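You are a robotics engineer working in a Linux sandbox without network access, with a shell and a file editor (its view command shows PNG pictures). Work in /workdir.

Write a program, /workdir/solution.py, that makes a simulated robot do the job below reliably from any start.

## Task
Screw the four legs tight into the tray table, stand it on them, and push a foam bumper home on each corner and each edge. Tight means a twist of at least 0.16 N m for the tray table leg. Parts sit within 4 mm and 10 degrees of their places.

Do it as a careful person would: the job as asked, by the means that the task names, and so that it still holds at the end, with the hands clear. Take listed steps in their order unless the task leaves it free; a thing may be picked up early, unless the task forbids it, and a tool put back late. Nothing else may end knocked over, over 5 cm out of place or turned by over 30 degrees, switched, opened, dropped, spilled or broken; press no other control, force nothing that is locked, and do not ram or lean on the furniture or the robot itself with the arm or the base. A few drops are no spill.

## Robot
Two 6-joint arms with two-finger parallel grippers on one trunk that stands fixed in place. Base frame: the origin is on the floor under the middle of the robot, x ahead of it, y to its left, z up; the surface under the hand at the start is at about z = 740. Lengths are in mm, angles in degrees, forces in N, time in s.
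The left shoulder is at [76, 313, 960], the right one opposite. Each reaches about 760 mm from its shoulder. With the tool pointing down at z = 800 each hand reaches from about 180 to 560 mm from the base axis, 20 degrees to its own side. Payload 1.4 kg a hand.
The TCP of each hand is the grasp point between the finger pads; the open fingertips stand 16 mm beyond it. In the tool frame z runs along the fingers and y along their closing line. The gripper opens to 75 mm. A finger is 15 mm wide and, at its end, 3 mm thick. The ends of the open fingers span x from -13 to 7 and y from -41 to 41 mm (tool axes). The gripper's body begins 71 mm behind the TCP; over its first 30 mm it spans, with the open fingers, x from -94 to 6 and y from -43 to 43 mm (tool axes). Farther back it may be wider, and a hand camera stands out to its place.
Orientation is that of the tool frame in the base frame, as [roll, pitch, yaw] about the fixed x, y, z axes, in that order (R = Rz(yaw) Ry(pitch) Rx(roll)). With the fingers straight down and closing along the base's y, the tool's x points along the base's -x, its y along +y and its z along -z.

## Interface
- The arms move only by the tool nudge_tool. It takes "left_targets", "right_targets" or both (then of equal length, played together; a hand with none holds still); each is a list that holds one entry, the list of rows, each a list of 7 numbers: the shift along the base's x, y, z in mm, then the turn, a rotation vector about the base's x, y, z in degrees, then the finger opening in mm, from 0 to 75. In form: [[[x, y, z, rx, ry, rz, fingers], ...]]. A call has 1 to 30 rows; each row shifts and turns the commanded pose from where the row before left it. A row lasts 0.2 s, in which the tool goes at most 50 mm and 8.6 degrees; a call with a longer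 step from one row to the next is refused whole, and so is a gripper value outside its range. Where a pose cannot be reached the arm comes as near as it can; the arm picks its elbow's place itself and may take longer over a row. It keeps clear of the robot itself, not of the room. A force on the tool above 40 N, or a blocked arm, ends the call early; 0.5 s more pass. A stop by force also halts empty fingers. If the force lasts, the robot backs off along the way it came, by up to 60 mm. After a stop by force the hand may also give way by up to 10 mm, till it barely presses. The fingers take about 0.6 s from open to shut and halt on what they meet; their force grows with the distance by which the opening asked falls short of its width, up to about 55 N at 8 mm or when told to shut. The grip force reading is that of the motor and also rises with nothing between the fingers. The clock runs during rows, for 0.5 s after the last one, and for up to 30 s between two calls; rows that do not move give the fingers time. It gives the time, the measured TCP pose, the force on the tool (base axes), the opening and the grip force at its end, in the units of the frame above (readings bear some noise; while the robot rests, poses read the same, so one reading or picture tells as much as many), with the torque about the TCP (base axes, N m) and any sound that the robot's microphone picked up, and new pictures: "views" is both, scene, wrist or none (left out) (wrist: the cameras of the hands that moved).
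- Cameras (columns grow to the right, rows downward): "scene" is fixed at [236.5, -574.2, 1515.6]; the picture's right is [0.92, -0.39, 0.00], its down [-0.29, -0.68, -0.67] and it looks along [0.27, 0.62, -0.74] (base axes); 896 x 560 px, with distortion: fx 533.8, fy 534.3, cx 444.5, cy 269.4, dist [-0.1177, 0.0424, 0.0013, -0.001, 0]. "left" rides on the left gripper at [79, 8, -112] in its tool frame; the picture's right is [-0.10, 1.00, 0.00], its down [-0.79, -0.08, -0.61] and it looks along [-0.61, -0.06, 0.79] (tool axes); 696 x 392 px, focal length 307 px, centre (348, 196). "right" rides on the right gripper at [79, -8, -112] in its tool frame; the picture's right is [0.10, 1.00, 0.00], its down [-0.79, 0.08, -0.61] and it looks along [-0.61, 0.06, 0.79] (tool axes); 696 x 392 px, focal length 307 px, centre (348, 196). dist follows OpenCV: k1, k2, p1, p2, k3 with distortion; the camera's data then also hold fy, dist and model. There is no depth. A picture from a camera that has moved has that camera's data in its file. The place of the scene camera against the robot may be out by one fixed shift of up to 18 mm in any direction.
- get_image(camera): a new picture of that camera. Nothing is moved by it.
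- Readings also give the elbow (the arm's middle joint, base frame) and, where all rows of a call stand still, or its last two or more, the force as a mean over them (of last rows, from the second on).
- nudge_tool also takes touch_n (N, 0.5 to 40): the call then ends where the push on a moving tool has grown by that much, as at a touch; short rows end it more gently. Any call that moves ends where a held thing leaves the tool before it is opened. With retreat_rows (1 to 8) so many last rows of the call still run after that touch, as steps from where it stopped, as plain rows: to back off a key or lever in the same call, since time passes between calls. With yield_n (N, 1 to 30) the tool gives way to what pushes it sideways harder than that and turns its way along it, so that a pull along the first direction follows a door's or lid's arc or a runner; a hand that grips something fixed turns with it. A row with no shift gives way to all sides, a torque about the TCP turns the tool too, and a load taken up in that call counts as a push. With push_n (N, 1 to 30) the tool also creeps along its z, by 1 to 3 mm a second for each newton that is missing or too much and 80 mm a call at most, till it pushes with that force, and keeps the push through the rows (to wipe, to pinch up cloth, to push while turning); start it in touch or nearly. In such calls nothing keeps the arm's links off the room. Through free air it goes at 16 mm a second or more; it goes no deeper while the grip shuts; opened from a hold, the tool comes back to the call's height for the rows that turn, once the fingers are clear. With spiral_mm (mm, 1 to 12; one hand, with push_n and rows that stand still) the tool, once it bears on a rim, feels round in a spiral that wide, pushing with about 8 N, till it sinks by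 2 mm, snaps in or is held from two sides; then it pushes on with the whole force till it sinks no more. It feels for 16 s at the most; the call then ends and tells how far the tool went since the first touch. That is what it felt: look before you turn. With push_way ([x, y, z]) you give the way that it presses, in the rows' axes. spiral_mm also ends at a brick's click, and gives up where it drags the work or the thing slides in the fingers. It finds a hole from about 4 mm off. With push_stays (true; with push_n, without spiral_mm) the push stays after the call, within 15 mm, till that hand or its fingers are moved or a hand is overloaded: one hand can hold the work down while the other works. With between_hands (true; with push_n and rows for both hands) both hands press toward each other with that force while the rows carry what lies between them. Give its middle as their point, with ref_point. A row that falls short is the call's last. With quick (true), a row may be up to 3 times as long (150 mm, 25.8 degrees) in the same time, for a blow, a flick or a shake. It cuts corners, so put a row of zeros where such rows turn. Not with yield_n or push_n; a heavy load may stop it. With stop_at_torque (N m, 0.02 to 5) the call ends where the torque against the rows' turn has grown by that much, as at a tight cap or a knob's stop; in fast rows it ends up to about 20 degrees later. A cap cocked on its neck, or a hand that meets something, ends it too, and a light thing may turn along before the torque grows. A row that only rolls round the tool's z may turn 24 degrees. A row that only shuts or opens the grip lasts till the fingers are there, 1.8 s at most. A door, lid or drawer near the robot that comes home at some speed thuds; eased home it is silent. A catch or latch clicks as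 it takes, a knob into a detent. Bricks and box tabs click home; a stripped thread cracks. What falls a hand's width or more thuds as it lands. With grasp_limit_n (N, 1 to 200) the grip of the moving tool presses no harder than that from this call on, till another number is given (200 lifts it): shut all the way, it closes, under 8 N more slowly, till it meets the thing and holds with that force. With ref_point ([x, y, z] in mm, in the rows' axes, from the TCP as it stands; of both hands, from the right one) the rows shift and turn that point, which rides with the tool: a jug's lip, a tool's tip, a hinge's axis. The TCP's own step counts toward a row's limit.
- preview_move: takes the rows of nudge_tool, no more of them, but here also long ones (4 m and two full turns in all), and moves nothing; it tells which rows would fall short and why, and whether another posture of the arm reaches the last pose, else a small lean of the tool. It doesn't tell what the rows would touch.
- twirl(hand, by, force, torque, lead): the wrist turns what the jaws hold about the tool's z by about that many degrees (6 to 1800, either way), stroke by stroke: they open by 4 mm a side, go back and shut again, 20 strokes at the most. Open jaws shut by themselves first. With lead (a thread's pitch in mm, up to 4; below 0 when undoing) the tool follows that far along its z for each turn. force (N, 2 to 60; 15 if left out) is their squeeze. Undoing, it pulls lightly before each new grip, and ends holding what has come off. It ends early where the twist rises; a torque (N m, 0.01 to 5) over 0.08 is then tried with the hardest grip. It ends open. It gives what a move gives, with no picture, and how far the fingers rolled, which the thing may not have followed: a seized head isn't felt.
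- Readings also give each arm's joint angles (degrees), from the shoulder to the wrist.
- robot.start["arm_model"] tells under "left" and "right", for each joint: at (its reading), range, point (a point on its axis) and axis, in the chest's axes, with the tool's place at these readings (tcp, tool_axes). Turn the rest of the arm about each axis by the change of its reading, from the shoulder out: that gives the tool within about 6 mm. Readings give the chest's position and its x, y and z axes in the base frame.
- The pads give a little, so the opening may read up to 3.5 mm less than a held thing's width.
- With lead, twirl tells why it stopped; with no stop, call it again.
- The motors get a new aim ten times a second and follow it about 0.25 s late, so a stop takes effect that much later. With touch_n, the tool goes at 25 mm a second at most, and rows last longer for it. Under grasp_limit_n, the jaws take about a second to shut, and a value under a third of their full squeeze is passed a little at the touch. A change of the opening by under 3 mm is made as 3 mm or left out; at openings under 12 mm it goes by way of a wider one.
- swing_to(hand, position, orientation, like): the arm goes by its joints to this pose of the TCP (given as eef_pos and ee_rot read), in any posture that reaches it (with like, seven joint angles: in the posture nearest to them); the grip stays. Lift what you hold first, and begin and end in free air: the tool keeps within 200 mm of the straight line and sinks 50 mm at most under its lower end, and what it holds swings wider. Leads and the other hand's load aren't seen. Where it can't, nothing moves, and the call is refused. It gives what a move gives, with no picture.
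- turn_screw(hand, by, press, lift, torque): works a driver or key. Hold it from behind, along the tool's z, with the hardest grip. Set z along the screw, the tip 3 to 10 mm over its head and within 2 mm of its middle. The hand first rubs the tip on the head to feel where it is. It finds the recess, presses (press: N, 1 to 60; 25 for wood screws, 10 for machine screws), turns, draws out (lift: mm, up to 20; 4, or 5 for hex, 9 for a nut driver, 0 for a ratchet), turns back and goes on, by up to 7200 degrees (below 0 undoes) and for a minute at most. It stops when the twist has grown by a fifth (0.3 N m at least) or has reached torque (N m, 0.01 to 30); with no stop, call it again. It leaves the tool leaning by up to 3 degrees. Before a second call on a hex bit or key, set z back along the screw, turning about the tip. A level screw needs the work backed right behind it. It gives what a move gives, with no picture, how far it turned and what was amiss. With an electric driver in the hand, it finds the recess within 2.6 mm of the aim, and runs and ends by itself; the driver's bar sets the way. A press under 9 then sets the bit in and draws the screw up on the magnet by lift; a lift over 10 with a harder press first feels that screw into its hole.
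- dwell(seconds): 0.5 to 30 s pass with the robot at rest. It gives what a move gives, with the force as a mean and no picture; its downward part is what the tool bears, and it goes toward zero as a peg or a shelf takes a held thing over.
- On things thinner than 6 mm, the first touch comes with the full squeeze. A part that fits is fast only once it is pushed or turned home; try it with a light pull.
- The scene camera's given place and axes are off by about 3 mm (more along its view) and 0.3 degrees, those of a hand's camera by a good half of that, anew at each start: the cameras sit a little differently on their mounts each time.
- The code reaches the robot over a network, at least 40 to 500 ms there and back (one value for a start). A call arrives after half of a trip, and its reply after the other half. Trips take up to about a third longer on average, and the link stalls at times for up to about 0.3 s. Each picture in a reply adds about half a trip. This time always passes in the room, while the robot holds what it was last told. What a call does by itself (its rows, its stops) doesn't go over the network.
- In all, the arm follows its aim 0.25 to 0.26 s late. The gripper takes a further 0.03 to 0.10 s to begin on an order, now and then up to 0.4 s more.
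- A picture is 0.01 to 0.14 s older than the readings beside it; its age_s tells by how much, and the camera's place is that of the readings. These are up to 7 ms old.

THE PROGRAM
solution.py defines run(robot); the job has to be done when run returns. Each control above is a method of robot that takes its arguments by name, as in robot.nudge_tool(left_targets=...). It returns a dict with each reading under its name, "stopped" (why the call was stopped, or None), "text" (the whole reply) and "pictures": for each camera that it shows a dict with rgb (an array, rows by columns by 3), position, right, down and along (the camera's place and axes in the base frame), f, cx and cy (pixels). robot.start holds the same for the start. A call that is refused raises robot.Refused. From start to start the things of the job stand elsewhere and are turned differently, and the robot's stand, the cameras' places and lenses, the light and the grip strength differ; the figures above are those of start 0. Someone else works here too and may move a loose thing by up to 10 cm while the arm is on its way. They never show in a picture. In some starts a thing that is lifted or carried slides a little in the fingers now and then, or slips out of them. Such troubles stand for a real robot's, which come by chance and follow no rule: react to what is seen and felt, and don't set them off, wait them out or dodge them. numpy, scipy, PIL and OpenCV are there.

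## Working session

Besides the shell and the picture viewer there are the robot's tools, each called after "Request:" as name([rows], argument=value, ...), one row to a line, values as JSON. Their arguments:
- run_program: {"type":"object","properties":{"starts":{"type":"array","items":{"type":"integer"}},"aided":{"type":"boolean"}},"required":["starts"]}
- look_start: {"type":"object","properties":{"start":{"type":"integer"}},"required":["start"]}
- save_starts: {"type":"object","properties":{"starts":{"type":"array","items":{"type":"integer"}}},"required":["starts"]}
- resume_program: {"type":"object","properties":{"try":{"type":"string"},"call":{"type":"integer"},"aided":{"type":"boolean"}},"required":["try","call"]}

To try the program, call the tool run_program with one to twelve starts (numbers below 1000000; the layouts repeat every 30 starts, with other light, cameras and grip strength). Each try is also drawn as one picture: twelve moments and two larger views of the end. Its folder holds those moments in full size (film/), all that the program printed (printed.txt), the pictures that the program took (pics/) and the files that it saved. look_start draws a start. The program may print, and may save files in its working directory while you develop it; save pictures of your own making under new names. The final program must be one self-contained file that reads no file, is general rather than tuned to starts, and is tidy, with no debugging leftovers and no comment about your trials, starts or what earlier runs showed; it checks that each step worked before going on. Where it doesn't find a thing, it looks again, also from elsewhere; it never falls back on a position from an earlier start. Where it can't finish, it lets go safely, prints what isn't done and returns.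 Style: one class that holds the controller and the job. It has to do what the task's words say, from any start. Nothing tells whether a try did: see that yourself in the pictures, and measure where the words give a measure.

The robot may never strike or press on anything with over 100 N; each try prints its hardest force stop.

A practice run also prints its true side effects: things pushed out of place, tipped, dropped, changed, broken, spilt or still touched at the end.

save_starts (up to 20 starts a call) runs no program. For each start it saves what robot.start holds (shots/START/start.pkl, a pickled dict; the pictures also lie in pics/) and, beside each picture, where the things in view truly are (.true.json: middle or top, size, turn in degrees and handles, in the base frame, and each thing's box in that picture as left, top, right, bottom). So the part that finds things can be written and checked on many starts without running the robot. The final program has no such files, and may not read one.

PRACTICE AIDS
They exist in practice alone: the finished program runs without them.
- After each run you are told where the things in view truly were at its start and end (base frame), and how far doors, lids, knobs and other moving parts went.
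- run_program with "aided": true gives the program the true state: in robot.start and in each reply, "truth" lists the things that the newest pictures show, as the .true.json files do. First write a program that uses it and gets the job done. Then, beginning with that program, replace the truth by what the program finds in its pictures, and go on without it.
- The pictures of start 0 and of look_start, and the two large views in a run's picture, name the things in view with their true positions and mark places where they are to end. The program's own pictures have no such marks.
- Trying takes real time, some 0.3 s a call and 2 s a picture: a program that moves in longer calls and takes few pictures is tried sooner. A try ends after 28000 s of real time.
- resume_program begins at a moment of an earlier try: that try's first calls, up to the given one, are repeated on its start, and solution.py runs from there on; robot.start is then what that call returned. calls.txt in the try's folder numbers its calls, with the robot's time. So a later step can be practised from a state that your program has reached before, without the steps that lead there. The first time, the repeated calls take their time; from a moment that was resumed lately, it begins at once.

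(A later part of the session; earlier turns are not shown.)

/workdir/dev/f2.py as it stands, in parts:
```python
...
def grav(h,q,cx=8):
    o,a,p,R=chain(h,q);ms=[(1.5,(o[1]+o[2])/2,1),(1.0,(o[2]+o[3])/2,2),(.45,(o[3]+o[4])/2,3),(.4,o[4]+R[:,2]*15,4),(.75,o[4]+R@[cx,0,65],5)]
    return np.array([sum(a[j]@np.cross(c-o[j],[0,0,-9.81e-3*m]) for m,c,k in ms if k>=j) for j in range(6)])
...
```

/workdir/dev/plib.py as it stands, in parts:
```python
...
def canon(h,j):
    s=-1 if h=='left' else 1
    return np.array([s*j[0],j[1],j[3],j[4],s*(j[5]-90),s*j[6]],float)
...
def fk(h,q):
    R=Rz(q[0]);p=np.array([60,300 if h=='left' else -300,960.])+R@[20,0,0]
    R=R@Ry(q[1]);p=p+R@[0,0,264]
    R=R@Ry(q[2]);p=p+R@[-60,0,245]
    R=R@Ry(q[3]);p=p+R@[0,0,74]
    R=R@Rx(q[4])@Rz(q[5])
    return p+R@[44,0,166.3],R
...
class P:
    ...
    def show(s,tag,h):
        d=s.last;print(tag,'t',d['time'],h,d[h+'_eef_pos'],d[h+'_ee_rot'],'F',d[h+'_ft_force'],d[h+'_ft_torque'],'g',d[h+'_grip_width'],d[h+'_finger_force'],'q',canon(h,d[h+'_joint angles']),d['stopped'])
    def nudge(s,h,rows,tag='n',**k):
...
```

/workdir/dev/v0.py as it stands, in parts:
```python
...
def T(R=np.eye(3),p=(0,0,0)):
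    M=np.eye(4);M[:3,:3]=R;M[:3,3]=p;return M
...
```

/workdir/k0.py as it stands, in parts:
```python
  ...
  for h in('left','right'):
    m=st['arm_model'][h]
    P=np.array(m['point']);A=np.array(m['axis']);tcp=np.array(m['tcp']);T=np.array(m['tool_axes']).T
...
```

View /workdir/start0/pics/000_scene.png

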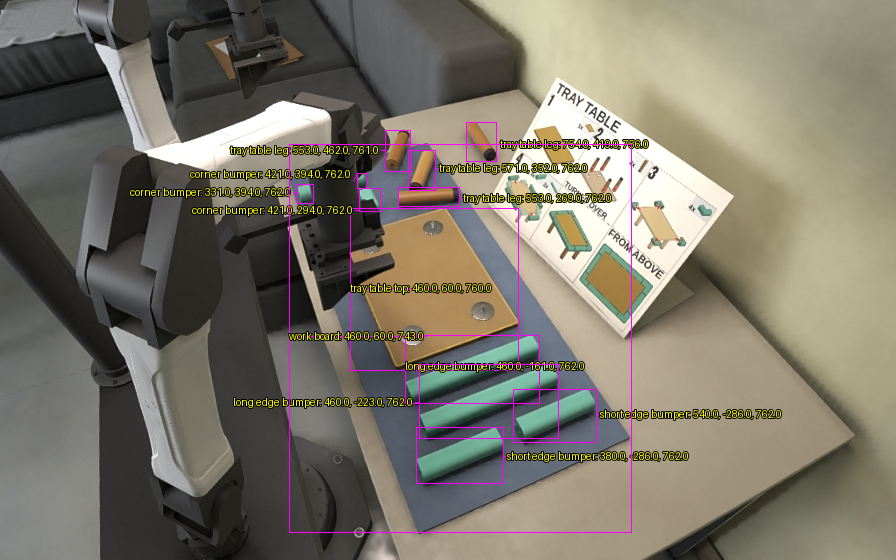

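```bash
cd /workdir; cat summ.py maps.py; ls pics; python3 - <<'E'
import json
for s in range(30):
    th={}
    for c in('scene','left','right'):
        for t in json.load(open(f'/workdir/shots/{s}/pics/000_{c}.true.json'))['things']: th[t['name'],tuple(t['centre'])]=t
    th=list(th.values())
    b=[t for t in th if 'board' in t['name']]; tr=[t for t in th if 'top' in t['name']]
    print(s,'B',[t['centre'][:2] for t in b],'T',[(t['centre'][:2],t['yaw']) for t in tr],'L',[(*map(int,t['centre']),int(t['yaw']),t['tilt']) for t in th if 'leg' in t['name']])
E
```

```text
import json,glob,pickle
for s in range(30):
    try: d=json.load(open(f'shots/{s}/pics/000_scene.true.json'))
    except: continue
    st=pickle.load(open(f'shots/{s}/start.pkl','rb'))
    print('==',s,st['left_eef_pos'],st['right_eef_pos'],st['pictures']['scene']['position'],st['chest position'])
    for t in d['things']:
        print('   ',t['name'][:18].ljust(18),t['centre'],t['size'],t['yaw'],t['tilt'],t['foot_top_z'])
import json,pickle,cv2,numpy as np
tiles=[]
for s in range(30):
    th={}
    things=[]
    for c in ('scene','left','right'):
        for t in json.load(open(f'shots/{s}/pics/000_{c}.true.json'))['things']:
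            k=(t['name'],tuple(t['centre']))
            if k not in th: th[k]=1; things.append(t)
    im=np.full((270,360,3),255,np.uint8)
    P=lambda x,y:(int(180-(y-50)*0.27),int(260-x*0.27))
    for sy in (300,-300):
        cv2.circle(im,P(60,sy),4,(0,0,0),-1)
        cv2.circle(im,P(60,sy),int(520*.27),(200,200,200),1)
    for t in sorted(things,key=lambda t:-t['size'][0]):
        x,y,z=t['centre'];a=np.radians(t['yaw']);sx,sy,sz=t['size']
        col=(0,0,0)
        if 'leg' in t['name']:
            col=(0,0,255)
            if t['tilt']>45 and t['tilt']<135: sx,sy=32,130
        elif 'corner' in t['name']: sx,sy=60,60;a=0;col=(0,150,0)
        elif 'bumper' in t['name']: sy=30;col=(0,150,0)
        elif 'top' in t['name']: col=(0,100,200)
        pts=[P(x+np.cos(a)*u*sx/2-np.sin(a)*v*sy/2,y+np.sin(a)*u*sx/2+np.cos(a)*v*sy/2) for u,v in((1,1),(1,-1),(-1,-1),(-1,1))]
        cv2.polylines(im,[np.array(pts)],True,col,1)
    cv2.putText(im,str(s),(5,20),0,0.7,(0,0,0),2)
    cv2.rectangle(im,(0,0),(359,269),(0,0,0))
    tiles.append(im)
    print(s,[(t['centre'],t['yaw'],t['tilt']) for t in things if 'leg' in t['name']], [t['centre'] for t in things if 'leaf' in t['name']], set(t['name'] for t in things)-{'tray table leg','tray table top','corner bumper','long edge bumper','short edge bumper','work board','tray table leaflet'})
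cv2.imwrite('pics/maps.png',np.vstack([np.hstack(tiles[i*5:i*5+5]) for i in range(6)]))
ims=[cv2.imread(f'shots/{s}/pics/000_scene.png') for s in range(30)]
for k in range(3):
    cv2.imwrite(f'pics/sc{k}.png',np.vstack([np.hstack([cv2.resize(ims[(k*12+r*3+c)%30],(640,400),interpolation=cv2.INTER_AREA) for c in range(3)]) for r in range(4)]))
a.png
b.png
maps.png
sc0.png
sc1.png
sc2.png
0 B [[460.0, 60.0]] T [([460.0, 60.0], -90.0)] L [(553, 462, 761, -27, 91), (754, 419, 756, -5, 91), (553, 269, 762, -94, 91), (571, 352, 762, -36, 91)]
1 B [[460.0, 10.0]] T [([453.0, 21.0], 175.0)] L [(632, 401, 761, -175, 90), (535, 184, 762, 158, 91), (593, 339, 762, 146, 91), (590, 251, 762, -157, 91)]
2 B [[360.0, -40.0]] T [([360.0, -40.0], -90.0)] L [(507, 170, 761, 173, 91), (354, 388, 760, -176, 96), (462, 328, 762, -57, 91), (213, 442, 756, -80, 91)]
3 B [[460.0, -90.0]] T [([460.0, -90.0], -90.0)] L [(640, 57, 760, 95, 96), (589, 165, 761, 168, 91), (658, 226, 756, 86, 91), (517, 315, 761, -137, 91)]
4 B [[410.0, 110.0]] T [([410.0, 110.0], -90.0)] L [(416, 525, 761, 175, 90), (572, 203, 761, -144, 91), (583, 89, 761, -133, 91), (513, 523, 761, 102, 92)]
5 B [[360.0, 60.0]] T [([360.0, 60.0], -90.0)] L [(406, 440, 761, 136, 91), (580, 20, 756, 155, 91), (405, 385, 811, 12, 0), (482, 381, 762, -148, 91)]
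6 B [[360.0, 110.0]] T [([360.0, 110.0], -90.0)] L [(547, 486, 760, -76, 95), (396, 598, 756, -93, 91), (555, 151, 759, -17, 88), (519, 272, 762, -5, 91)]
7 B [[410.0, -40.0]] T [([346.0, -53.0], 93.0)] L [(545, 278, 761, 106, 91), (565, 337, 761, 99, 91), (457, 247, 762, -168, 91), (435, 388, 760, -176, 96)]
8 B [[360.0, 60.0]] T [([358.0, 12.0], 177.0)] L [(346, 177, 761, -116, 91), (517, 385, 761, -56, 90), (519, 196, 761, -97, 92), (422, 359, 762, 152, 91)]
9 B [[460.0, -40.0]] T [([442.0, -51.0], 82.0)] L [(695, 113, 755, 164, 91), (601, 373, 761, -163, 91), (710, 46, 756, 167, 91), (621, 272, 761, -117, 90)]
10 B [[360.0, 110.0]] T [([310.0, 109.0], -90.0)] L [(524, 506, 761, 89, 90), (401, 413, 761, -168, 91), (572, 440, 759, 54, 88), (420, 496, 762, -156, 91)]
11 B [[360.0, 60.0]] T [([330.0, 56.0], 88.0)] L [(414, 359, 761, 100, 91), (286, 473, 761, 174, 91), (528, 84, 761, 151, 90), (530, 412, 761, -130, 90)]
12 B [[460.0, 110.0]] T [([460.0, 110.0], -90.0)] L [(705, 117, 756, 165, 91), (622, 376, 761, 169, 91), (304, 143, 762, -170, 91), (424, 537, 760, -8, 95)]
13 B [[410.0, -40.0]] T [([410.0, -40.0], -90.0)] L [(614, 121, 758, 28, 88), (477, 355, 761, -67, 91), (555, 235, 761, -121, 91), (575, 33, 761, -139, 91)]
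14 B [[410.0, 110.0]] T [([444.0, 110.0], 0.0)] L [(509, 292, 761, -69, 91), (457, 376, 761, -151, 91), (468, 522, 761, -64, 90), (228, 215, 760, -108, 83)]
15 B [[460.0, -40.0]] T [([460.0, -40.0], -90.0)] L [(536, 365, 761, -27, 90), (627, 124, 761, 25, 91), (630, 190, 761, -150, 90), (557, 233, 762, 142, 91)]
16 B [[360.0, -90.0]] T [([360.0, -90.0], -90.0)] L [(626, 155, 756, 143, 91), (551, 20, 759, 24, 95), (574, -80, 757, 32, 93), (605, 79, 779, -38, 68)]
17 B [[460.0, 60.0]] T [([471.0, 25.0], 9.0)] L [(753, 330, 756, -32, 91), (618, 298, 761, 67, 90), (527, 192, 762, -106, 91), (388, 192, 762, -87, 91)]
18 B [[410.0, 60.0]] T [([410.0, 60.0], -90.0)] L [(248, 129, 761, -32, 91), (566, 124, 761, 166, 91), (672, 282, 756, 163, 91), (505, 277, 762, -59, 91)]
19 B [[510.0, -90.0]] T [([484.0, -111.0], 88.0)] L [(661, -21, 762, -68, 91), (617, 254, 762, -137, 91), (649, 88, 762, 158, 91), (578, 155, 762, 163, 91)]
20 B [[360.0, 60.0]] T [([360.0, 60.0], -90.0)] L [(559, 31, 755, -5, 91), (511, 285, 761, 169, 91), (575, 162, 756, -26, 91), (447, 292, 761, 18, 91)]
21 B [[360.0, -40.0]] T [([313.0, -53.0], 86.0)] L [(400, 380, 761, -134, 91), (414, 304, 761, -134, 91), (537, 220, 761, -91, 86), (513, 336, 761, 120, 91)]
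22 B [[360.0, 10.0]] T [([360.0, 10.0], -90.0)] L [(498, 287, 761, 95, 91), (468, 377, 761, -96, 91), (446, 215, 811, 16, 0), (507, 191, 762, -177, 91)]
23 B [[360.0, -40.0]] T [([380.0, -65.0], -178.0)] L [(423, 119, 761, -127, 91), (421, 289, 761, -137, 91), (584, 156, 756, 161, 91), (418, 361, 761, -136, 91)]
24 B [[460.0, 10.0]] T [([460.0, 10.0], -90.0)] L [(609, -80, 761, 169, 91), (663, 329, 759, 66, 95), (627, 216, 761, 154, 90), (626, 382, 761, -120, 90)]
25 B [[460.0, 160.0]] T [([460.0, 160.0], -90.0)] L [(587, 557, 761, -58, 91), (658, 495, 756, -94, 91), (311, 179, 761, -21, 91), (678, 321, 755, 161, 91)]
26 B [[460.0, 10.0]] T [([461.0, 20.0], -169.0)] L [(631, 239, 761, -62, 91), (635, 308, 761, 84, 92), (615, 398, 761, 103, 90), (524, 385, 762, -170, 91)]
27 B [[460.0, 60.0]] T [([460.0, 60.0], -90.0)] L [(641, 461, 760, 79, 96), (566, 469, 761, -52, 90), (555, 295, 762, -179, 91), (633, 100, 761, 27, 92)]
28 B [[360.0, 60.0]] T [([360.0, 60.0], -90.0)] L [(508, 444, 761, 108, 91), (411, 402, 761, 154, 91), (338, 480, 761, -5, 85), (551, 352, 759, -105, 95)]
29 B [[360.0, 60.0]] T [([390.0, 58.0], -93.0)] L [(471, 365, 761, -75, 91), (549, 331, 760, -71, 87), (453, 297, 761, -106, 91), (410, 451, 761, -32, 91)]
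```

```bash
cd /workdir; python3 - <<'E'
import json,pickle,numpy as np,sys
sys.path.insert(0,'dev')
from plib import *
for s in range(30):
    th={}
    for c in('scene','left','right'):
        for t in json.load(open(f'/workdir/shots/{s}/pics/000_{c}.true.json'))['things']: th[t['name'],tuple(t['centre'])]=t
    th=list(th.values())
    b=[t for t in th if 'board' in t['name']][0]
    l=[t for t in th if 'leaf' in t['name']]
    st=pickle.load(open(f'shots/{s}/start.pkl','rb'))
    if s<14: print(s,b['centre'][:2],[(np.subtract(t['centre'],b['centre']),t['yaw'],t['size'],t['tilt']) for t in l],st['left_eef_pos'],st['right_eef_pos'],st['chest position'])
np.set_printoptions(precision=3)
for h in ('left','right'):
    X=[]
    for s in range(30):
        st=pickle.load(open(f'shots/{s}/start.pkl','rb'));p=st['pictures'][h]
        C=np.eye(4);C[:3,:3]=np.array([p['right'],p['down'],p['along']]).T;C[:3,3]=p['position']
        pp,R=fk(h,canon(h,st[h+'_joint angles']));H=np.eye(4);H[:3,:3]=R;H[:3,3]=pp
        X.append(np.linalg.inv(H)@C)
    print(h,np.mean(X,0),np.std(X,0)[:3,3], p['f'],p['cx'],p['cy'],{k:v for k,v in p.items() if k!='rgb'})
print(st['arm_model']['left'])
E
```

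```text
0 [460.0, 60.0] [] [242.6, 483.7, 1001.4] [266.4, -54.4, 961.2] [-0.0, -0.1, 959.8]
1 [460.0, 10.0] [] [251.7, 473.8, 960.5] [312.7, -116.9, 993.3] [0.1, 0.0, 960.0]
2 [360.0, -40.0] [(array([368., -20., 130.]), -88.0, [420.0, 193.0, 265.0], 0)] [304.5, 134.2, 1003.6] [350.2, -178.9, 961.0] [0.0, -0.1, 960.0]
3 [460.0, -90.0] [] [282.4, 428.7, 958.5] [346.9, -186.7, 960.9] [-0.1, 0.1, 959.9]
4 [410.0, 110.0] [] [289.7, 165.1, 988.8] [322.3, -84.0, 963.5] [-0.1, 0.0, 959.9]
5 [360.0, 60.0] [(array([350.,  26., 130.]), -96.0, [420.0, 193.0, 265.0], 0)] [356.5, 238.3, 961.0] [267.9, -70.6, 988.1] [0.1, 0.0, 959.9]
6 [360.0, 110.0] [(array([324.,  10., 130.]), -90.0, [420.0, 193.0, 265.0], 0)] [344.5, 194.0, 961.2] [318.2, -99.3, 961.2] [-0.2, -0.1, 960.0]
7 [410.0, -40.0] [] [313.6, 116.6, 963.0] [301.4, -139.5, 962.7] [0.0, 0.1, 960.0]
8 [360.0, 60.0] [(array([330.,  19., 130.]), -88.0, [420.0, 193.0, 265.0], 0)] [284.2, 178.2, 1003.2] [256.4, -94.3, 1011.8] [0.1, 0.1, 960.0]
9 [460.0, -40.0] [] [280.5, 435.5, 958.4] [351.1, -177.4, 961.8] [0.1, 0.0, 960.0]
10 [360.0, 110.0] [(array([323., -52., 130.]), -81.0, [420.0, 193.0, 265.0], 0)] [281.1, 281.1, 960.7] [269.2, -52.4, 961.2] [0.1, -0.0, 960.1]
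11 [360.0, 60.0] [] [293.7, 155.3, 1021.4] [260.6, -78.9, 992.4] [0.0, 0.1, 960.1]
12 [460.0, 110.0] [] [318.4, 235.2, 961.1] [267.3, -63.2, 960.6] [-0.1, 0.1, 960.0]
13 [410.0, -40.0] [] [323.7, 87.5, 961.9] [337.2, -208.7, 960.4] [0.1, 0.1, 960.0]
left [[  -0.098   -0.787   -0.609   78.927]
 [   0.995   -0.077   -0.06     7.8  ]
 [   0.      -0.612    0.791 -112.671]
 [   0.       0.       0.       1.   ]] [0.296 0.267 0.158] 306.7 348.0 196.0 {'position': array([ 278.6,  271.8, 1075. ]), 'right': array([0.101, 0.995, 0.013]), 'down': array([ 0.785, -0.088,  0.614]), 'along': array([ 0.612, -0.052, -0.789]), 'f': 306.7, 'cx': 348.0, 'cy': 196.0, 'age_s': 0.036}
right [[   0.098   -0.787   -0.609   78.958]
 [   0.995    0.077    0.059   -7.7  ]
 [   0.      -0.612    0.791 -112.531]
 [   0.       0.       0.       1.   ]] [0.361 0.362 0.168] 306.7 348.0 196.0 {'position': array([ 180.1,  -93.2, 1104.4]), 'right': array([-0.114,  0.994, -0.001]), 'down': array([0.783, 0.09 , 0.615]), 'along': array([ 0.612,  0.069, -0.788]), 'f': 306.7, 'cx': 348.0, 'cy': 196.0, 'age_s': 0.05}
{'at': [6.18, 15.56, 0.0, 90.78, 73.49, 90.78, 6.04], 'range': [[-148.0, 173.0], [-88.0, 118.0], [0.0, 0.0], [2.0, 175.0], [-88.0, 88.0], [2.0, 178.0], [-118.0, 118.0]], 'point': [[60.0, 300.0, -40.9], [79.9, 297.8, 0.0], [79.9, 297.8, 0.0], [150.3, 290.2, 254.3], [400.8, 263.1, 242.9], [440.3, 258.8, 169.1], [401.2, 263.6, 133.6]], 'axis': [[0.0, 0.0, -1.0], [0.1076, 0.9942, 0.0], [0.0, 0.0, 0.0], [0.1076, 0.9942, 0.0], [0.1076, 0.9942, 0.0], [0.9942, -0.1076, 0.0029], [-0.0043, -0.0133, 0.9999]], 'slides': [False, False, False, False, False, False, False], 'tcp': [357.7, 265.4, 2.5], 'tool_axes': [[-1.0, 0.0024, -0.0043], [0.0023, 0.9999, 0.0133], [0.0043, 0.0133, -0.9999]]}
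```

```bash
cd /workdir; python3 - <<'E'
import pickle,numpy as np,sys
sys.path.insert(0,'dev')
from plib import *
exec(open('dev/f2.py').read().split('sets={}')[0].split('np.set_printoptions(precision=2)')[1])
np.set_printoptions(precision=2)
for s in (16,22):
    log=pickle.load(open(f'runs/006_start{s}/log.pkl','rb'))
    for h in('left','right'):
        D=[];prev=None
        for e in log:
            if e.get('hand')==h and 'qc' in e:
                q=canon(h,e[h+'_joint angles']);qc=e['qc'][h]
                if prev is not None and e['pictures']: D.append((qc-q,qc-prev[0],grav(h,q),e['time']-prev[1]))
                prev=(qc,e['time'])
        lag,dq,g,dt=[np.array(x) for x in zip(*D[:43])]
        print(s,h)
        for j in range(6):
            k=np.abs(dq[:,j])>2.5;v=dq[:,j]/np.maximum(dt-1,.6)
            A=np.c_[np.sign(dq[:,j]),v/20,g[:,j],np.ones(len(g)),np.sign(dq[:,j])*np.abs(g[:,j])][k]
            x=np.linalg.solve(A.T@A+np.eye(5)*.01,A.T@lag[k,j]);print('  ',j,x,np.std(lag[k,j]-A@x).round(2),g[:,j].mean().round(2))
E
```

```text
16 left
   0 [ 0.48 -0.14  0.    0.21  0.  ] 0.22 0.0
   1 [ 0.43  0.16  0.02 -0.26  0.09] 0.33 7.71
   2 [ 0.47  0.11  0.47 -2.52  0.1 ] 0.45 5.13
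   3 [ 0.72  0.8  -0.2   0.01  0.11] 0.33 0.11
   4 [ 0.84  0.75 -0.81  0.07  0.08] 0.18 -0.06
   5 [ 0.94  0.74 -3.9   0.27 -1.99] 0.32 0.0
16 right
   0 [ 0.37 -0.02  0.   -0.02  0.  ] 0.22 0.0
   1 [ 0.39 -0.03 -0.08  0.11  0.12] 0.32 7.61
   2 [ 1.42  0.02  0.12 -0.27 -0.09] 0.47 5.03
   3 [ 0.61  0.92 -0.21  0.04  0.19] 0.84 0.01
   4 [ 0.69  0.66 -0.66 -0.05  1.23] 0.19 0.05
   5 [ 0.74  0.66 -2.78  0.02 -1.68] 0.29 0.0
22 left
   0 [ 0.43 -0.08  0.    0.06  0.  ] 0.16 0.0
   1 [ 0.67 -0.21 -0.01 -0.05  0.09] 0.21 6.78
   2 [ 0.76  0.03  0.05 -0.33  0.03] 0.24 5.04
   3 [ 0.6   1.55  0.16 -0.06  0.32] 0.32 0.07
   4 [ 0.65  0.98 -0.49  0.05  0.98] 0.17 0.0
   5 [ 0.54  1.01 -1.71  0.14  0.54] 0.31 -0.0
22 right
   0 [ 0.44 -0.12  0.   -0.03  0.  ] 0.12 0.0
   1 [ 0.2  -0.14 -0.02 -0.08  0.14] 0.16 7.94
   2 [ 0.66  0.18  0.08 -0.59  0.04] 0.21 4.98
   3 [ 0.89  1.16 -0.1   0.04 -0.04] 0.19 -0.05
   4 [ 0.57  1.05 -0.64  0.02  0.84] 0.12 0.0
   5 [ 0.66  0.94  0.05 -0.05 -0.32] 0.18 0.0
```

```bash
mkdir -p /workdir/src; cd /workdir; cat > src/a_geometry.py <<'E'
"""Assembles a tray table: four legs, a turn onto its feet, eight foam bumpers.

Lengths are in mm, angles in degrees, forces in N.  Poses are 4 x 4 matrices, and most helpers
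take whole stacks of them.  One Kalman filter holds the errors of both arms and the poses of all
things; the hand cameras feed it with the outlines that they see.
"""
from types import SimpleNamespace

import cv2
import numpy as np
from scipy import ndimage
from scipy.spatial import ConvexHull
from scipy.spatial.transform import Rotation

RAD = np.pi / 180
X, Y, Z = np.eye(3)

# ---------------------------------------------------------------------------------------- poses


def shift(x, y, z):
    offset = np.stack(np.broadcast_arrays(x, y, z), -1)
    pose = np.tile(np.eye(4), offset.shape[:-1] + (1, 1))
    pose[..., :3, 3] = offset
    return pose


def spin(axis, angle):
    """A turn about the x (0), y (1) or z (2) axis."""
    angle = np.asarray(angle, float) * RAD
    pose = np.tile(np.eye(4), angle.shape + (1, 1))
    i, j = (axis + 1) % 3, (axis + 2) % 3
    pose[..., i, i] = pose[..., j, j] = np.cos(angle)
    pose[..., j, i] = np.sin(angle)
    pose[..., i, j] = -np.sin(angle)
    return pose


def motion(twist):
    """The pose for a shift and a rotation vector."""
    pose = shift(*twist[:3])
    pose[:3, :3] = Rotation.from_rotvec(twist[3:], degrees=True).as_matrix()
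    return pose


def difference(target, pose):
    """The shift and the rotation vector, in base axes, that take pose to target."""
    turn = target[..., :3, :3] @ np.swapaxes(pose[..., :3, :3], -1, -2)
    return np.concatenate([target[..., :3, 3] - pose[..., :3, 3],
                           Rotation.from_matrix(turn).as_rotvec(degrees=True)], -1)


def moved(pose, twist):
    """The pose shifted and turned about its own origin, in base axes."""
    return shift(*pose[:3, 3]) @ motion(np.asarray(twist, float)) @ shift(*-pose[:3, 3]) @ pose


def inverse(pose):
    return np.linalg.inv(pose)


def carry(pose, points):
    return points @ np.swapaxes(pose[..., :3, :3], -1, -2) + pose[..., None, :3, 3]


def adjoint(pose):
    """Takes a twist in the pose's frame to the frame that the pose is given in."""
    matrix = np.kron(np.eye(2), pose[:3, :3])
    matrix[:3, 3:] = np.cross(pose[:3, 3], pose[:3, :3].T).T * RAD
    return matrix


def length(vectors):
    return np.linalg.norm(vectors, axis=-1)


def unit(vectors):
    return vectors / np.maximum(length(vectors), 1e-9)[..., None]


def heading(vector):
    return np.arctan2(vector[..., 1], vector[..., 0]) / RAD


def wrapped(angle, period=360):
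    return (angle + period / 2) % period - period / 2


def aligning(vector, target):
    """The smallest rotation vector that takes one direction to another."""
    axis = np.cross(vector, target)
    return unit(axis) * np.arctan2(length(axis), vector @ target) / RAD


def grid(*values):
    """All combinations of the given values, as one flat array for each."""
    return [axis.ravel().astype(float) for axis in np.meshgrid(*values, indexing="ij")]


# ----------------------------------------------------------------------------------------- arms

HANDS = ("left", "right")
OTHER = {"left": "right", "right": "left"}
SIDE = {"left": 1.0, "right": -1.0}
BASE = {hand: np.array([60.0, 300 * SIDE[hand], 960.0]) for hand in HANDS}
LINKS = ((20, 0, 0), (0, 0, 264), (-60, 0, 245), (0, 0, 74), (0, 0, 0))
AXES = (2, 1, 1, 1, 0, 2)
TCP = (44, 0, 166.3)
LOWEST = np.array([-146, -86, 16, -87.5, -84, -117.0])
HIGHEST = np.array([146, 116, 173, 87.5, 84, 117.0])
STIFFNESS = np.array([80, 80, 80, 5, 5, 5]) * RAD
FRICTION = np.array([0.4, 1.1, 0.9, 0.7, 0.7, 0.7])
LEAD_ROWS = np.array([0, 0, 0, 1.0, 1.0, 1.0])
FLEX = 0.06

# An arm's errors: joint zeros, sag under weight, backlash, slow drift, its base, its camera.
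ZERO, SAG, PLAY, DRIFT, FOOT, MOUNT = (slice(6 * i, 6 * i + 6) for i in range(6))
ERROR_MEAN = np.array([[0, 0, 0, 0, 0, 0], [0, 0.04, -0.05, 0.7, 0.9, 0],
                       [-0.15, -0.08, 0, -0.08, -0.1, -0.29], [0, 0, 0, 0, 0, 0],
                       [0, 0, 0, 0, -0.8, -0.2], [0, 0, 0, 0, 0, 0]]).ravel()
ERROR_SPREAD = np.array([[0.7, 1.2, 1.5, 3.5, 2.8, 2.8], [0.01, 0.08, 0.08, 0.5, 0.5, 0.3],
                         [0.1, 0.1, 0.1, 0.1, 0.1, 0.15], [0.05, 0.06, 0.06, 0.13, 0.13, 0.18],
                         [14, 10, 6, 1, 1, 1], [1.2, 1.2, 1.2, 0.2, 0.2, 0.2]]).ravel()


def chain(hand, joints):
    """The frames of the six joints and of the tool."""
    frames = [shift(*BASE[hand]) @ spin(2, joints[..., 0])]
    for i, link in enumerate(LINKS, 1):
        frames.append(frames[-1] @ shift(*link) @ spin(AXES[i], joints[..., i]))
    return np.stack(frames + [frames[-1] @ shift(*TCP)], -3)


def tool(hand, joints):
    return chain(hand, joints)[..., 6, :, :]


def solve(hand, pose):
    """The joint angles for a tool pose; a pose that is too far gets a straight elbow."""
    x, y, z = np.moveaxis((pose @ inverse(shift(*TCP)))[..., :3, 3] - BASE[hand], -1, 0)
    swivel = np.arctan2(y, x) / RAD
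    local = spin(2, -swivel) @ pose
    pitch = (np.arctan2(local[..., 0, 2], local[..., 2, 2]) / RAD + 60) % 360 - 60
    side = np.arcsin(np.clip(-local[..., 1, 2], -1, 1)) / RAD
    roll = np.arctan2(local[..., 1, 0], local[..., 1, 1]) / RAD
    out, up = np.hypot(x, y) - 20 - 74 * np.sin(pitch * RAD), z - 74 * np.cos(pitch * RAD)
    fore = np.hypot(60, 245)
    bend = np.arccos(np.clip((out ** 2 + up ** 2 - 264 ** 2 - fore ** 2) / (528 * fore), -1, 1))
    shoulder = (np.arctan2(out, up) - np.arctan2(fore * np.sin(bend), 264 + fore * np.cos(bend)))
    shoulder, elbow = shoulder / RAD, (bend + np.arctan2(60, 245)) / RAD
    return np.stack([swivel, shoulder, elbow, pitch - shoulder - elbow, side, roll], -1)


def slack(joints):
    """How far the nearest joint is from its limit."""
    return np.minimum(joints - LOWEST, HIGHEST - joints).min(-1)


def joint_axes(frames):
    return np.stack([frames[..., i, :3, axis] for i, axis in enumerate(AXES)], -2)


def torques(frames, point, force):
    """The joint torques, in N m, of a force that acts at a point."""
    lever = np.asarray(point)[..., None, :] - frames[..., :6, :3, 3]
    moment = np.cross(lever, np.asarray(force, float)[..., None, :])
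    return (joint_axes(frames) * moment).sum(-1) / 1000


def own_weight(frames):
    """The joint torques from the weight of the arm."""
    masses = ((1, 1.5, (0, 0, 132)), (2, 1.0, (-30, 0, 122)), (3, 0.45, (0, 0, 37)),
              (4, 0.4, (0, 0, 15)), (5, 0.75, (8, 0, 65)))
    return sum(torques(frames, (frames[..., link, :, :] @ shift(*middle))[..., :3, 3],
                       -9.81 * mass * Z) * (np.arange(6) <= link) for link, mass, middle in masses)


def from_readings(hand, angles):
    sign = -SIDE[hand]
    return np.array([sign * angles[0], angles[1], angles[3], angles[4],
                     sign * (angles[5] - 90), sign * angles[6]], float)


def to_readings(hand, joints):
    sign = -SIDE[hand]
    return [float(angle) for angle in (sign * joints[0], joints[1], 0, joints[2], joints[3],
                                       sign * joints[4] + 90, sign * joints[5])]


def pointing_down(yaw, lean=0.0, side=0.0):
    """Fingers down with the camera behind them as seen along yaw, leaned by two angles."""
    return spin(2, yaw) @ spin(1, 180 - np.asarray(lean, float)) @ spin(0, side)


# --------------------------------------------------------------------------------------- things

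DESK, BOARD_TOP = 740.0, 746.0
OTHER_COLOUR, BLUE, FOAM, WOOD, LEG_WOOD, WHITE, HIDDEN = range(7)
EDGE_BIAS = np.array([0, 1.0, 0.3, -0.15, 0.2, 0, 0])
TRAY_HALF = np.array([165.0, 115.0, 6.0])
STUDS = np.array([[117, 67, 7.0], [-117, 67, 7], [-117, -67, 7], [117, -67, 7]])
LEG_RADIUS, LEG_HALF, STUD_LENGTH = 16.0, 65.0, 15.0
FOAM_BACK, FOAM_LIP, FOAM_HALF = 11.0, 19.0, 16.0


def block(xs, ys, zs):
    return np.stack(grid(xs, ys, zs), -1)


def drum(radius, zs, middle=(0, 0)):
    angle, z = grid(np.arange(32) * np.pi / 16, zs)
    return np.stack([middle[0] + radius * np.cos(angle), middle[1] + radius * np.sin(angle), z], -1)


def convex(corners, colour):
    """A convex piece: its planes, and points on its edges with the normals on both sides."""
    hull = ConvexHull(corners)
    samples = []
    for face, neighbours in enumerate(hull.neighbors):
        for k, other in enumerate(neighbours):
            normals = hull.equations[[face, other], :3]
            if other > face and normals[0] @ normals[1] < 0.9999:
                a, b = corners[np.delete(hull.simplices[face], k)]
                count = max(1, round(length(b - a) / 4))
                samples += [[a + (b - a) * (i + 0.5) / count, (b - a) / count, *normals,
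                             unit(normals.sum(0))] for i in range(count)]
    middle = corners.mean(0)
    return SimpleNamespace(planes=np.unique(hull.equations.round(4), axis=0), colour=colour,
                           samples=np.array(samples), middle=middle,
                           radius=length(corners - middle).max())


def marking(centre, radius, colour, facing, outward):
    """A circle where the colour ends; facing and outward are given as (radial, axial)."""
    angle = np.arange(32) * np.pi / 16
    radial = np.stack([np.cos(angle), np.sin(angle), 0 * angle], -1)
    samples = np.stack([centre + radius * radial, np.cross(Z, radial) * radius * np.pi / 16,
                        facing[0] * radial + facing[1] * Z, 0 * radial,
                        outward[0] * radial + outward[1] * Z], 1)
    return SimpleNamespace(planes=None, colour=colour, samples=samples)


def foam_pieces(start, end):
    """Two lips and a back along x; the slot's floor lies at y = 0 and it opens to +y."""
    cos, sin = np.cos(np.linspace(0, np.pi / 2, 5)), np.sin(np.linspace(0, np.pi / 2, 5))
    lip = np.concatenate([np.c_[10 - FOAM_BACK - 10 * cos, FOAM_HALF - 10 + 10 * sin],
                          np.c_[FOAM_LIP - 4 + 4 * cos, FOAM_HALF - 4 + 4 * sin],
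                          np.c_[FOAM_LIP - 4 + 4 * cos, 10 - 4 * sin]])
    back = np.stack(grid((-FOAM_BACK, 0), (-7, 7)), -1)
    return [np.array([[x, y, z] for y, z in profile for x in (y if start is None else start, end)])
            for profile in (lip, lip * [1, -1], back)]


def make_shapes():
    """For each kind of thing its visible pieces, and the boxes and drums that the arms avoid."""
    def shape(colour, pieces, solids):
        return SimpleNamespace(colour=colour, pieces=pieces, solids=solids)

    def solid(xs, ys, zs, is_round=False):
        spans = np.array([xs, ys, zs], float)
        return spans.mean(1), np.ptp(spans, axis=1) / 2, is_round

    across, tall = (-FOAM_BACK, FOAM_LIP), (-FOAM_HALF, FOAM_HALF)
    shapes = {}
    for kind, half in (("long bumper", 113), ("short bumper", 63)):
        shapes[kind] = shape(FOAM, [convex(piece, FOAM) for piece in foam_pieces(-half, half)],
                             [solid((-half, half), across, tall)])
    arm = foam_pieces(None, 49)
    shapes["corner bumper"] = shape(
        FOAM, [convex(piece, FOAM) for piece in arm + [piece[:, [1, 0, 2]] for piece in arm]],
        [solid((-FOAM_BACK, 49), across, tall), solid(across, (-FOAM_BACK, 49), tall)])
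    wide = (-LEG_RADIUS, LEG_RADIUS)
    shapes["leg"] = shape(
        LEG_WOOD, [convex(drum(LEG_RADIUS, (-LEG_HALF, 53)), LEG_WOOD),
                   convex(drum(LEG_RADIUS, (53, LEG_HALF)), OTHER_COLOUR),
                   marking(53 * Z, LEG_RADIUS, LEG_WOOD, (1, 0), (0, 1))],
        [solid(wide, wide, (-LEG_HALF, LEG_HALF), True)])
    slab = np.concatenate([block((-165, 165), (-115, 115), (-4.5, 4.5)),
                           block((-163.5, 163.5), (-113.5, 113.5), (-6, 6))])
    shapes["tray"] = shape(
        WOOD, [convex(slab, WOOD)] + [convex(drum(20.3, (6, 7), stud), OTHER_COLOUR) for stud in STUDS]
        + [marking(stud - Z / 2, 20.3, WOOD, (0, 1), (-1, 0)) for stud in STUDS],
        [solid((-165, 165), (-115, 115), (-6, 6))]
        + [solid((x - 4, x + 4), (y - 4, y + 4), (z, z + STUD_LENGTH), True) for x, y, z in STUDS])
    shapes["board"] = shape(BLUE, [convex(block((-175, 175), (-420, 420), (-6, 0)), BLUE)], [])
    return shapes


SHAPES = make_shapes()

E
cat > src/b_pictures.py <<'E'
# ------------------------------------------------------------------------------------- pictures

# What the right camera sees of its own gripper, shut and open; the left one sees the mirror image.
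GRIPPER_OUTLINES = (
    ([[347, 154], [352, 154], [352, 180], [350, 300], [472, 305], [480, 320], [492, 348],
      [480, 392], [275, 392], [258, 320], [272, 266], [334, 187]],
     [[263, 147], [270, 149], [270, 176], [252, 293], [335, 299], [341, 310], [340, 338],
      [330, 392], [160, 388], [102, 310], [143, 251], [237, 179]]),
    ([[347, 154], [348, 180], [348, 340], [400, 381], [435, 298], [427, 273], [365, 189], [352, 154]],
     [[427, 161], [422, 180], [423, 340], [496, 383], [566, 305], [548, 280], [458, 198], [432, 161]]),
    ([[182, 329], [484, 344], [499, 392], [165, 392], [167, 367]],) * 2)


def chroma(rgb):
    """The logarithms of red and of blue over green, and the brightness."""
    smooth = cv2.GaussianBlur(rgb.astype(np.float32), (0, 0), 1.0) + 4
    return np.log(smooth[..., ::2] / smooth[..., 1:2]), smooth[..., 1]


def board_colour(pictures):
    """The chroma and brightness of the work board: the bluest of the large areas in view."""
    tints, greens = zip(*map(chroma, pictures))
    tint, green = np.concatenate(tints).reshape(-1, 2), np.concatenate(greens).ravel()
    counts = np.histogram2d(*tint[green > 30].T, bins=120, range=((-0.6, 0.6),) * 2)[0]
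    counts = ndimage.gaussian_filter(counts, 1.2)
    tops = (counts == ndimage.maximum_filter(counts, 5)) & (counts > 0.05 * counts.max())
    peaks = np.argwhere(tops) * 0.01 - 0.595
    peak = peaks[np.argmax(2 * peaks[:, 1] - peaks[:, 0])]
    return peak, np.median(green[length(tint - peak) < 0.04])


def classify(rgb, reference):
    tint, green = chroma(rgb)
    red, blue = np.moveaxis(tint - reference[0], -1, 0)
    colours = np.full(red.shape, OTHER_COLOUR, np.uint8)
    colours[(blue - red > -0.1) & (red < 0.05) & (red > -0.12)] = BLUE
    colours[(red < -0.15) & (blue < -0.08)] = FOAM
    wooden = (red - blue > 0.62) & (red > 0.18)
    colours[wooden] = WOOD
    colours[wooden & (red > 0.36) & (red > 0.15 - 0.33 * blue)] = LEG_WOOD
    return colours


def gripper_mask(hand, width, size):
    mask = np.zeros(size, np.uint8)
    for shut, wide in GRIPPER_OUTLINES:
        outline = np.array(shut) + np.subtract(wide, shut) * width / 75
        if hand == "left":
            outline[:, 0] = size[1] - 1 - outline[:, 0]
        cv2.fillPoly(mask, [outline.round().astype(np.int32)], 1)
    return cv2.dilate(mask, np.ones((13, 13), np.uint8)) > 0


def project(view, camera, points):
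    local = carry(inverse(camera), points)
    return view.focal * local[..., :2] / np.maximum(local[..., 2:], 1) + view.centre


def rays(view, camera, pixels):
    return np.c_[(pixels - view.centre) / view.focal, np.ones(len(pixels))] @ camera[:3, :3].T


def sample(image, pixels, smooth=True, border=0):
    """The image's values at any array of pixel positions."""
    flat = np.clip(pixels, -9, 9999).reshape(-1, 2).astype(np.float32)
    padded = np.concatenate([flat, np.zeros((-len(flat) % 1024 + 1024, 2), np.float32)])
    values = cv2.remap(image, padded.reshape(-1, 1024, 2), None,
                       cv2.INTER_LINEAR if smooth else cv2.INTER_NEAREST, borderValue=border)
    return values.reshape(len(padded), -1)[:len(flat)].reshape(pixels.shape[:-1] + image.shape[2:])


def colours_at(view, pixels):
    return sample(view.colours, pixels, smooth=False, border=HIDDEN)


def find_edges(view, pixels, normals, colours, reach):
    """How far along each normal its colour really ends, and whether such an end was found."""
    span = int(reach.max()) + 4
    steps = np.arange(-span, span + 1.0)
    seen = colours_at(view, pixels[:, None] + normals[:, None] * steps[:, None])
    inside = (seen == colours[:, None]).astype(float)
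    outside = (seen != colours[:, None]) & (seen != HIDDEN)
    end = len(steps) - 4
    score = sum(inside[:, 4 - k:end - k] + outside[:, 4 + k:end + k] for k in (1, 2, 3)) / 6
    away = np.abs(steps[4:-4]) / reach[:, None]
    score[away > 1] = 0
    best = np.argmax(score - 0.15 * away, 1)
    found = score[np.arange(len(best)), best] > 0.8
    distance = steps[4:-4][best]
    for _ in range(2):
        across = distance[:, None] + np.arange(-3, 3.1, 0.5)
        shades = sample(view.shades, pixels[:, None] + normals[:, None] * across[..., None])
        beyond = shades[:, -2:].mean(1, keepdims=True)
        contrast = shades[:, :2].mean(1, keepdims=True) - beyond
        share = ((shades - beyond) * contrast).sum(2) / ((contrast ** 2).sum(2) + 1e-6)
        distance = distance + np.clip(share, 0, 1)[:, 2:-2].sum(1) / 2 - 2.25
    return distance + EDGE_BIAS[colours], found


def entry_depth(piece, origin, directions):
    """How far along each ray it enters a convex piece; infinite where it misses."""
    depth = np.full(len(directions), np.inf)
    near = length(np.cross(unit(directions), piece.middle - origin)) < piece.radius
    if near.any():
        slope = directions[near] @ piece.planes[:, :3].T + 1e-12
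        meets = -(piece.planes[:, :3] @ origin + piece.planes[:, 3]) / slope
        enter = np.where(slope < 0, meets, 0).max(1)
        depth[near] = np.where(enter < np.where(slope > 0, meets, np.inf).min(1), enter, np.inf)
    return depth


def silhouette(view, camera, shape, pose):
    """The points of a thing's outline: local place, image normal, colour, length in pixels."""
    pieces = [piece for piece in shape.pieces if piece.colour != OTHER_COLOUR]
    samples = np.concatenate([piece.samples for piece in pieces])
    eye = inverse(pose) @ camera
    sight = eye[:3, 3] - samples[:, 0]
    facing = np.einsum("nkj,nj->nk", samples[:, 2:4], sight) > 0
    keep = (facing[:, 0] != facing[:, 1]) & (sight @ eye[:3, 2] < -25)
    points, along, outward = samples[keep, 0], samples[keep, 1], samples[keep, 4]
    pixels = project(view, eye, points)
    tangent = (project(view, eye, points + 0.01 * along) - pixels) * 100
    normals = unit(tangent[:, ::-1] * [1, -1])
    normals *= np.sign(((project(view, eye, points + 0.01 * outward) - pixels) * normals).sum(1))[:, None]
    keep = ((colours_at(view, pixels + 3 * normals) != HIDDEN)
            & (colours_at(view, pixels - 3 * normals) != HIDDEN))
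    return points[keep], normals[keep], np.minimum(length(tangent[keep]), 8)


E
```

```text
(no output)
```

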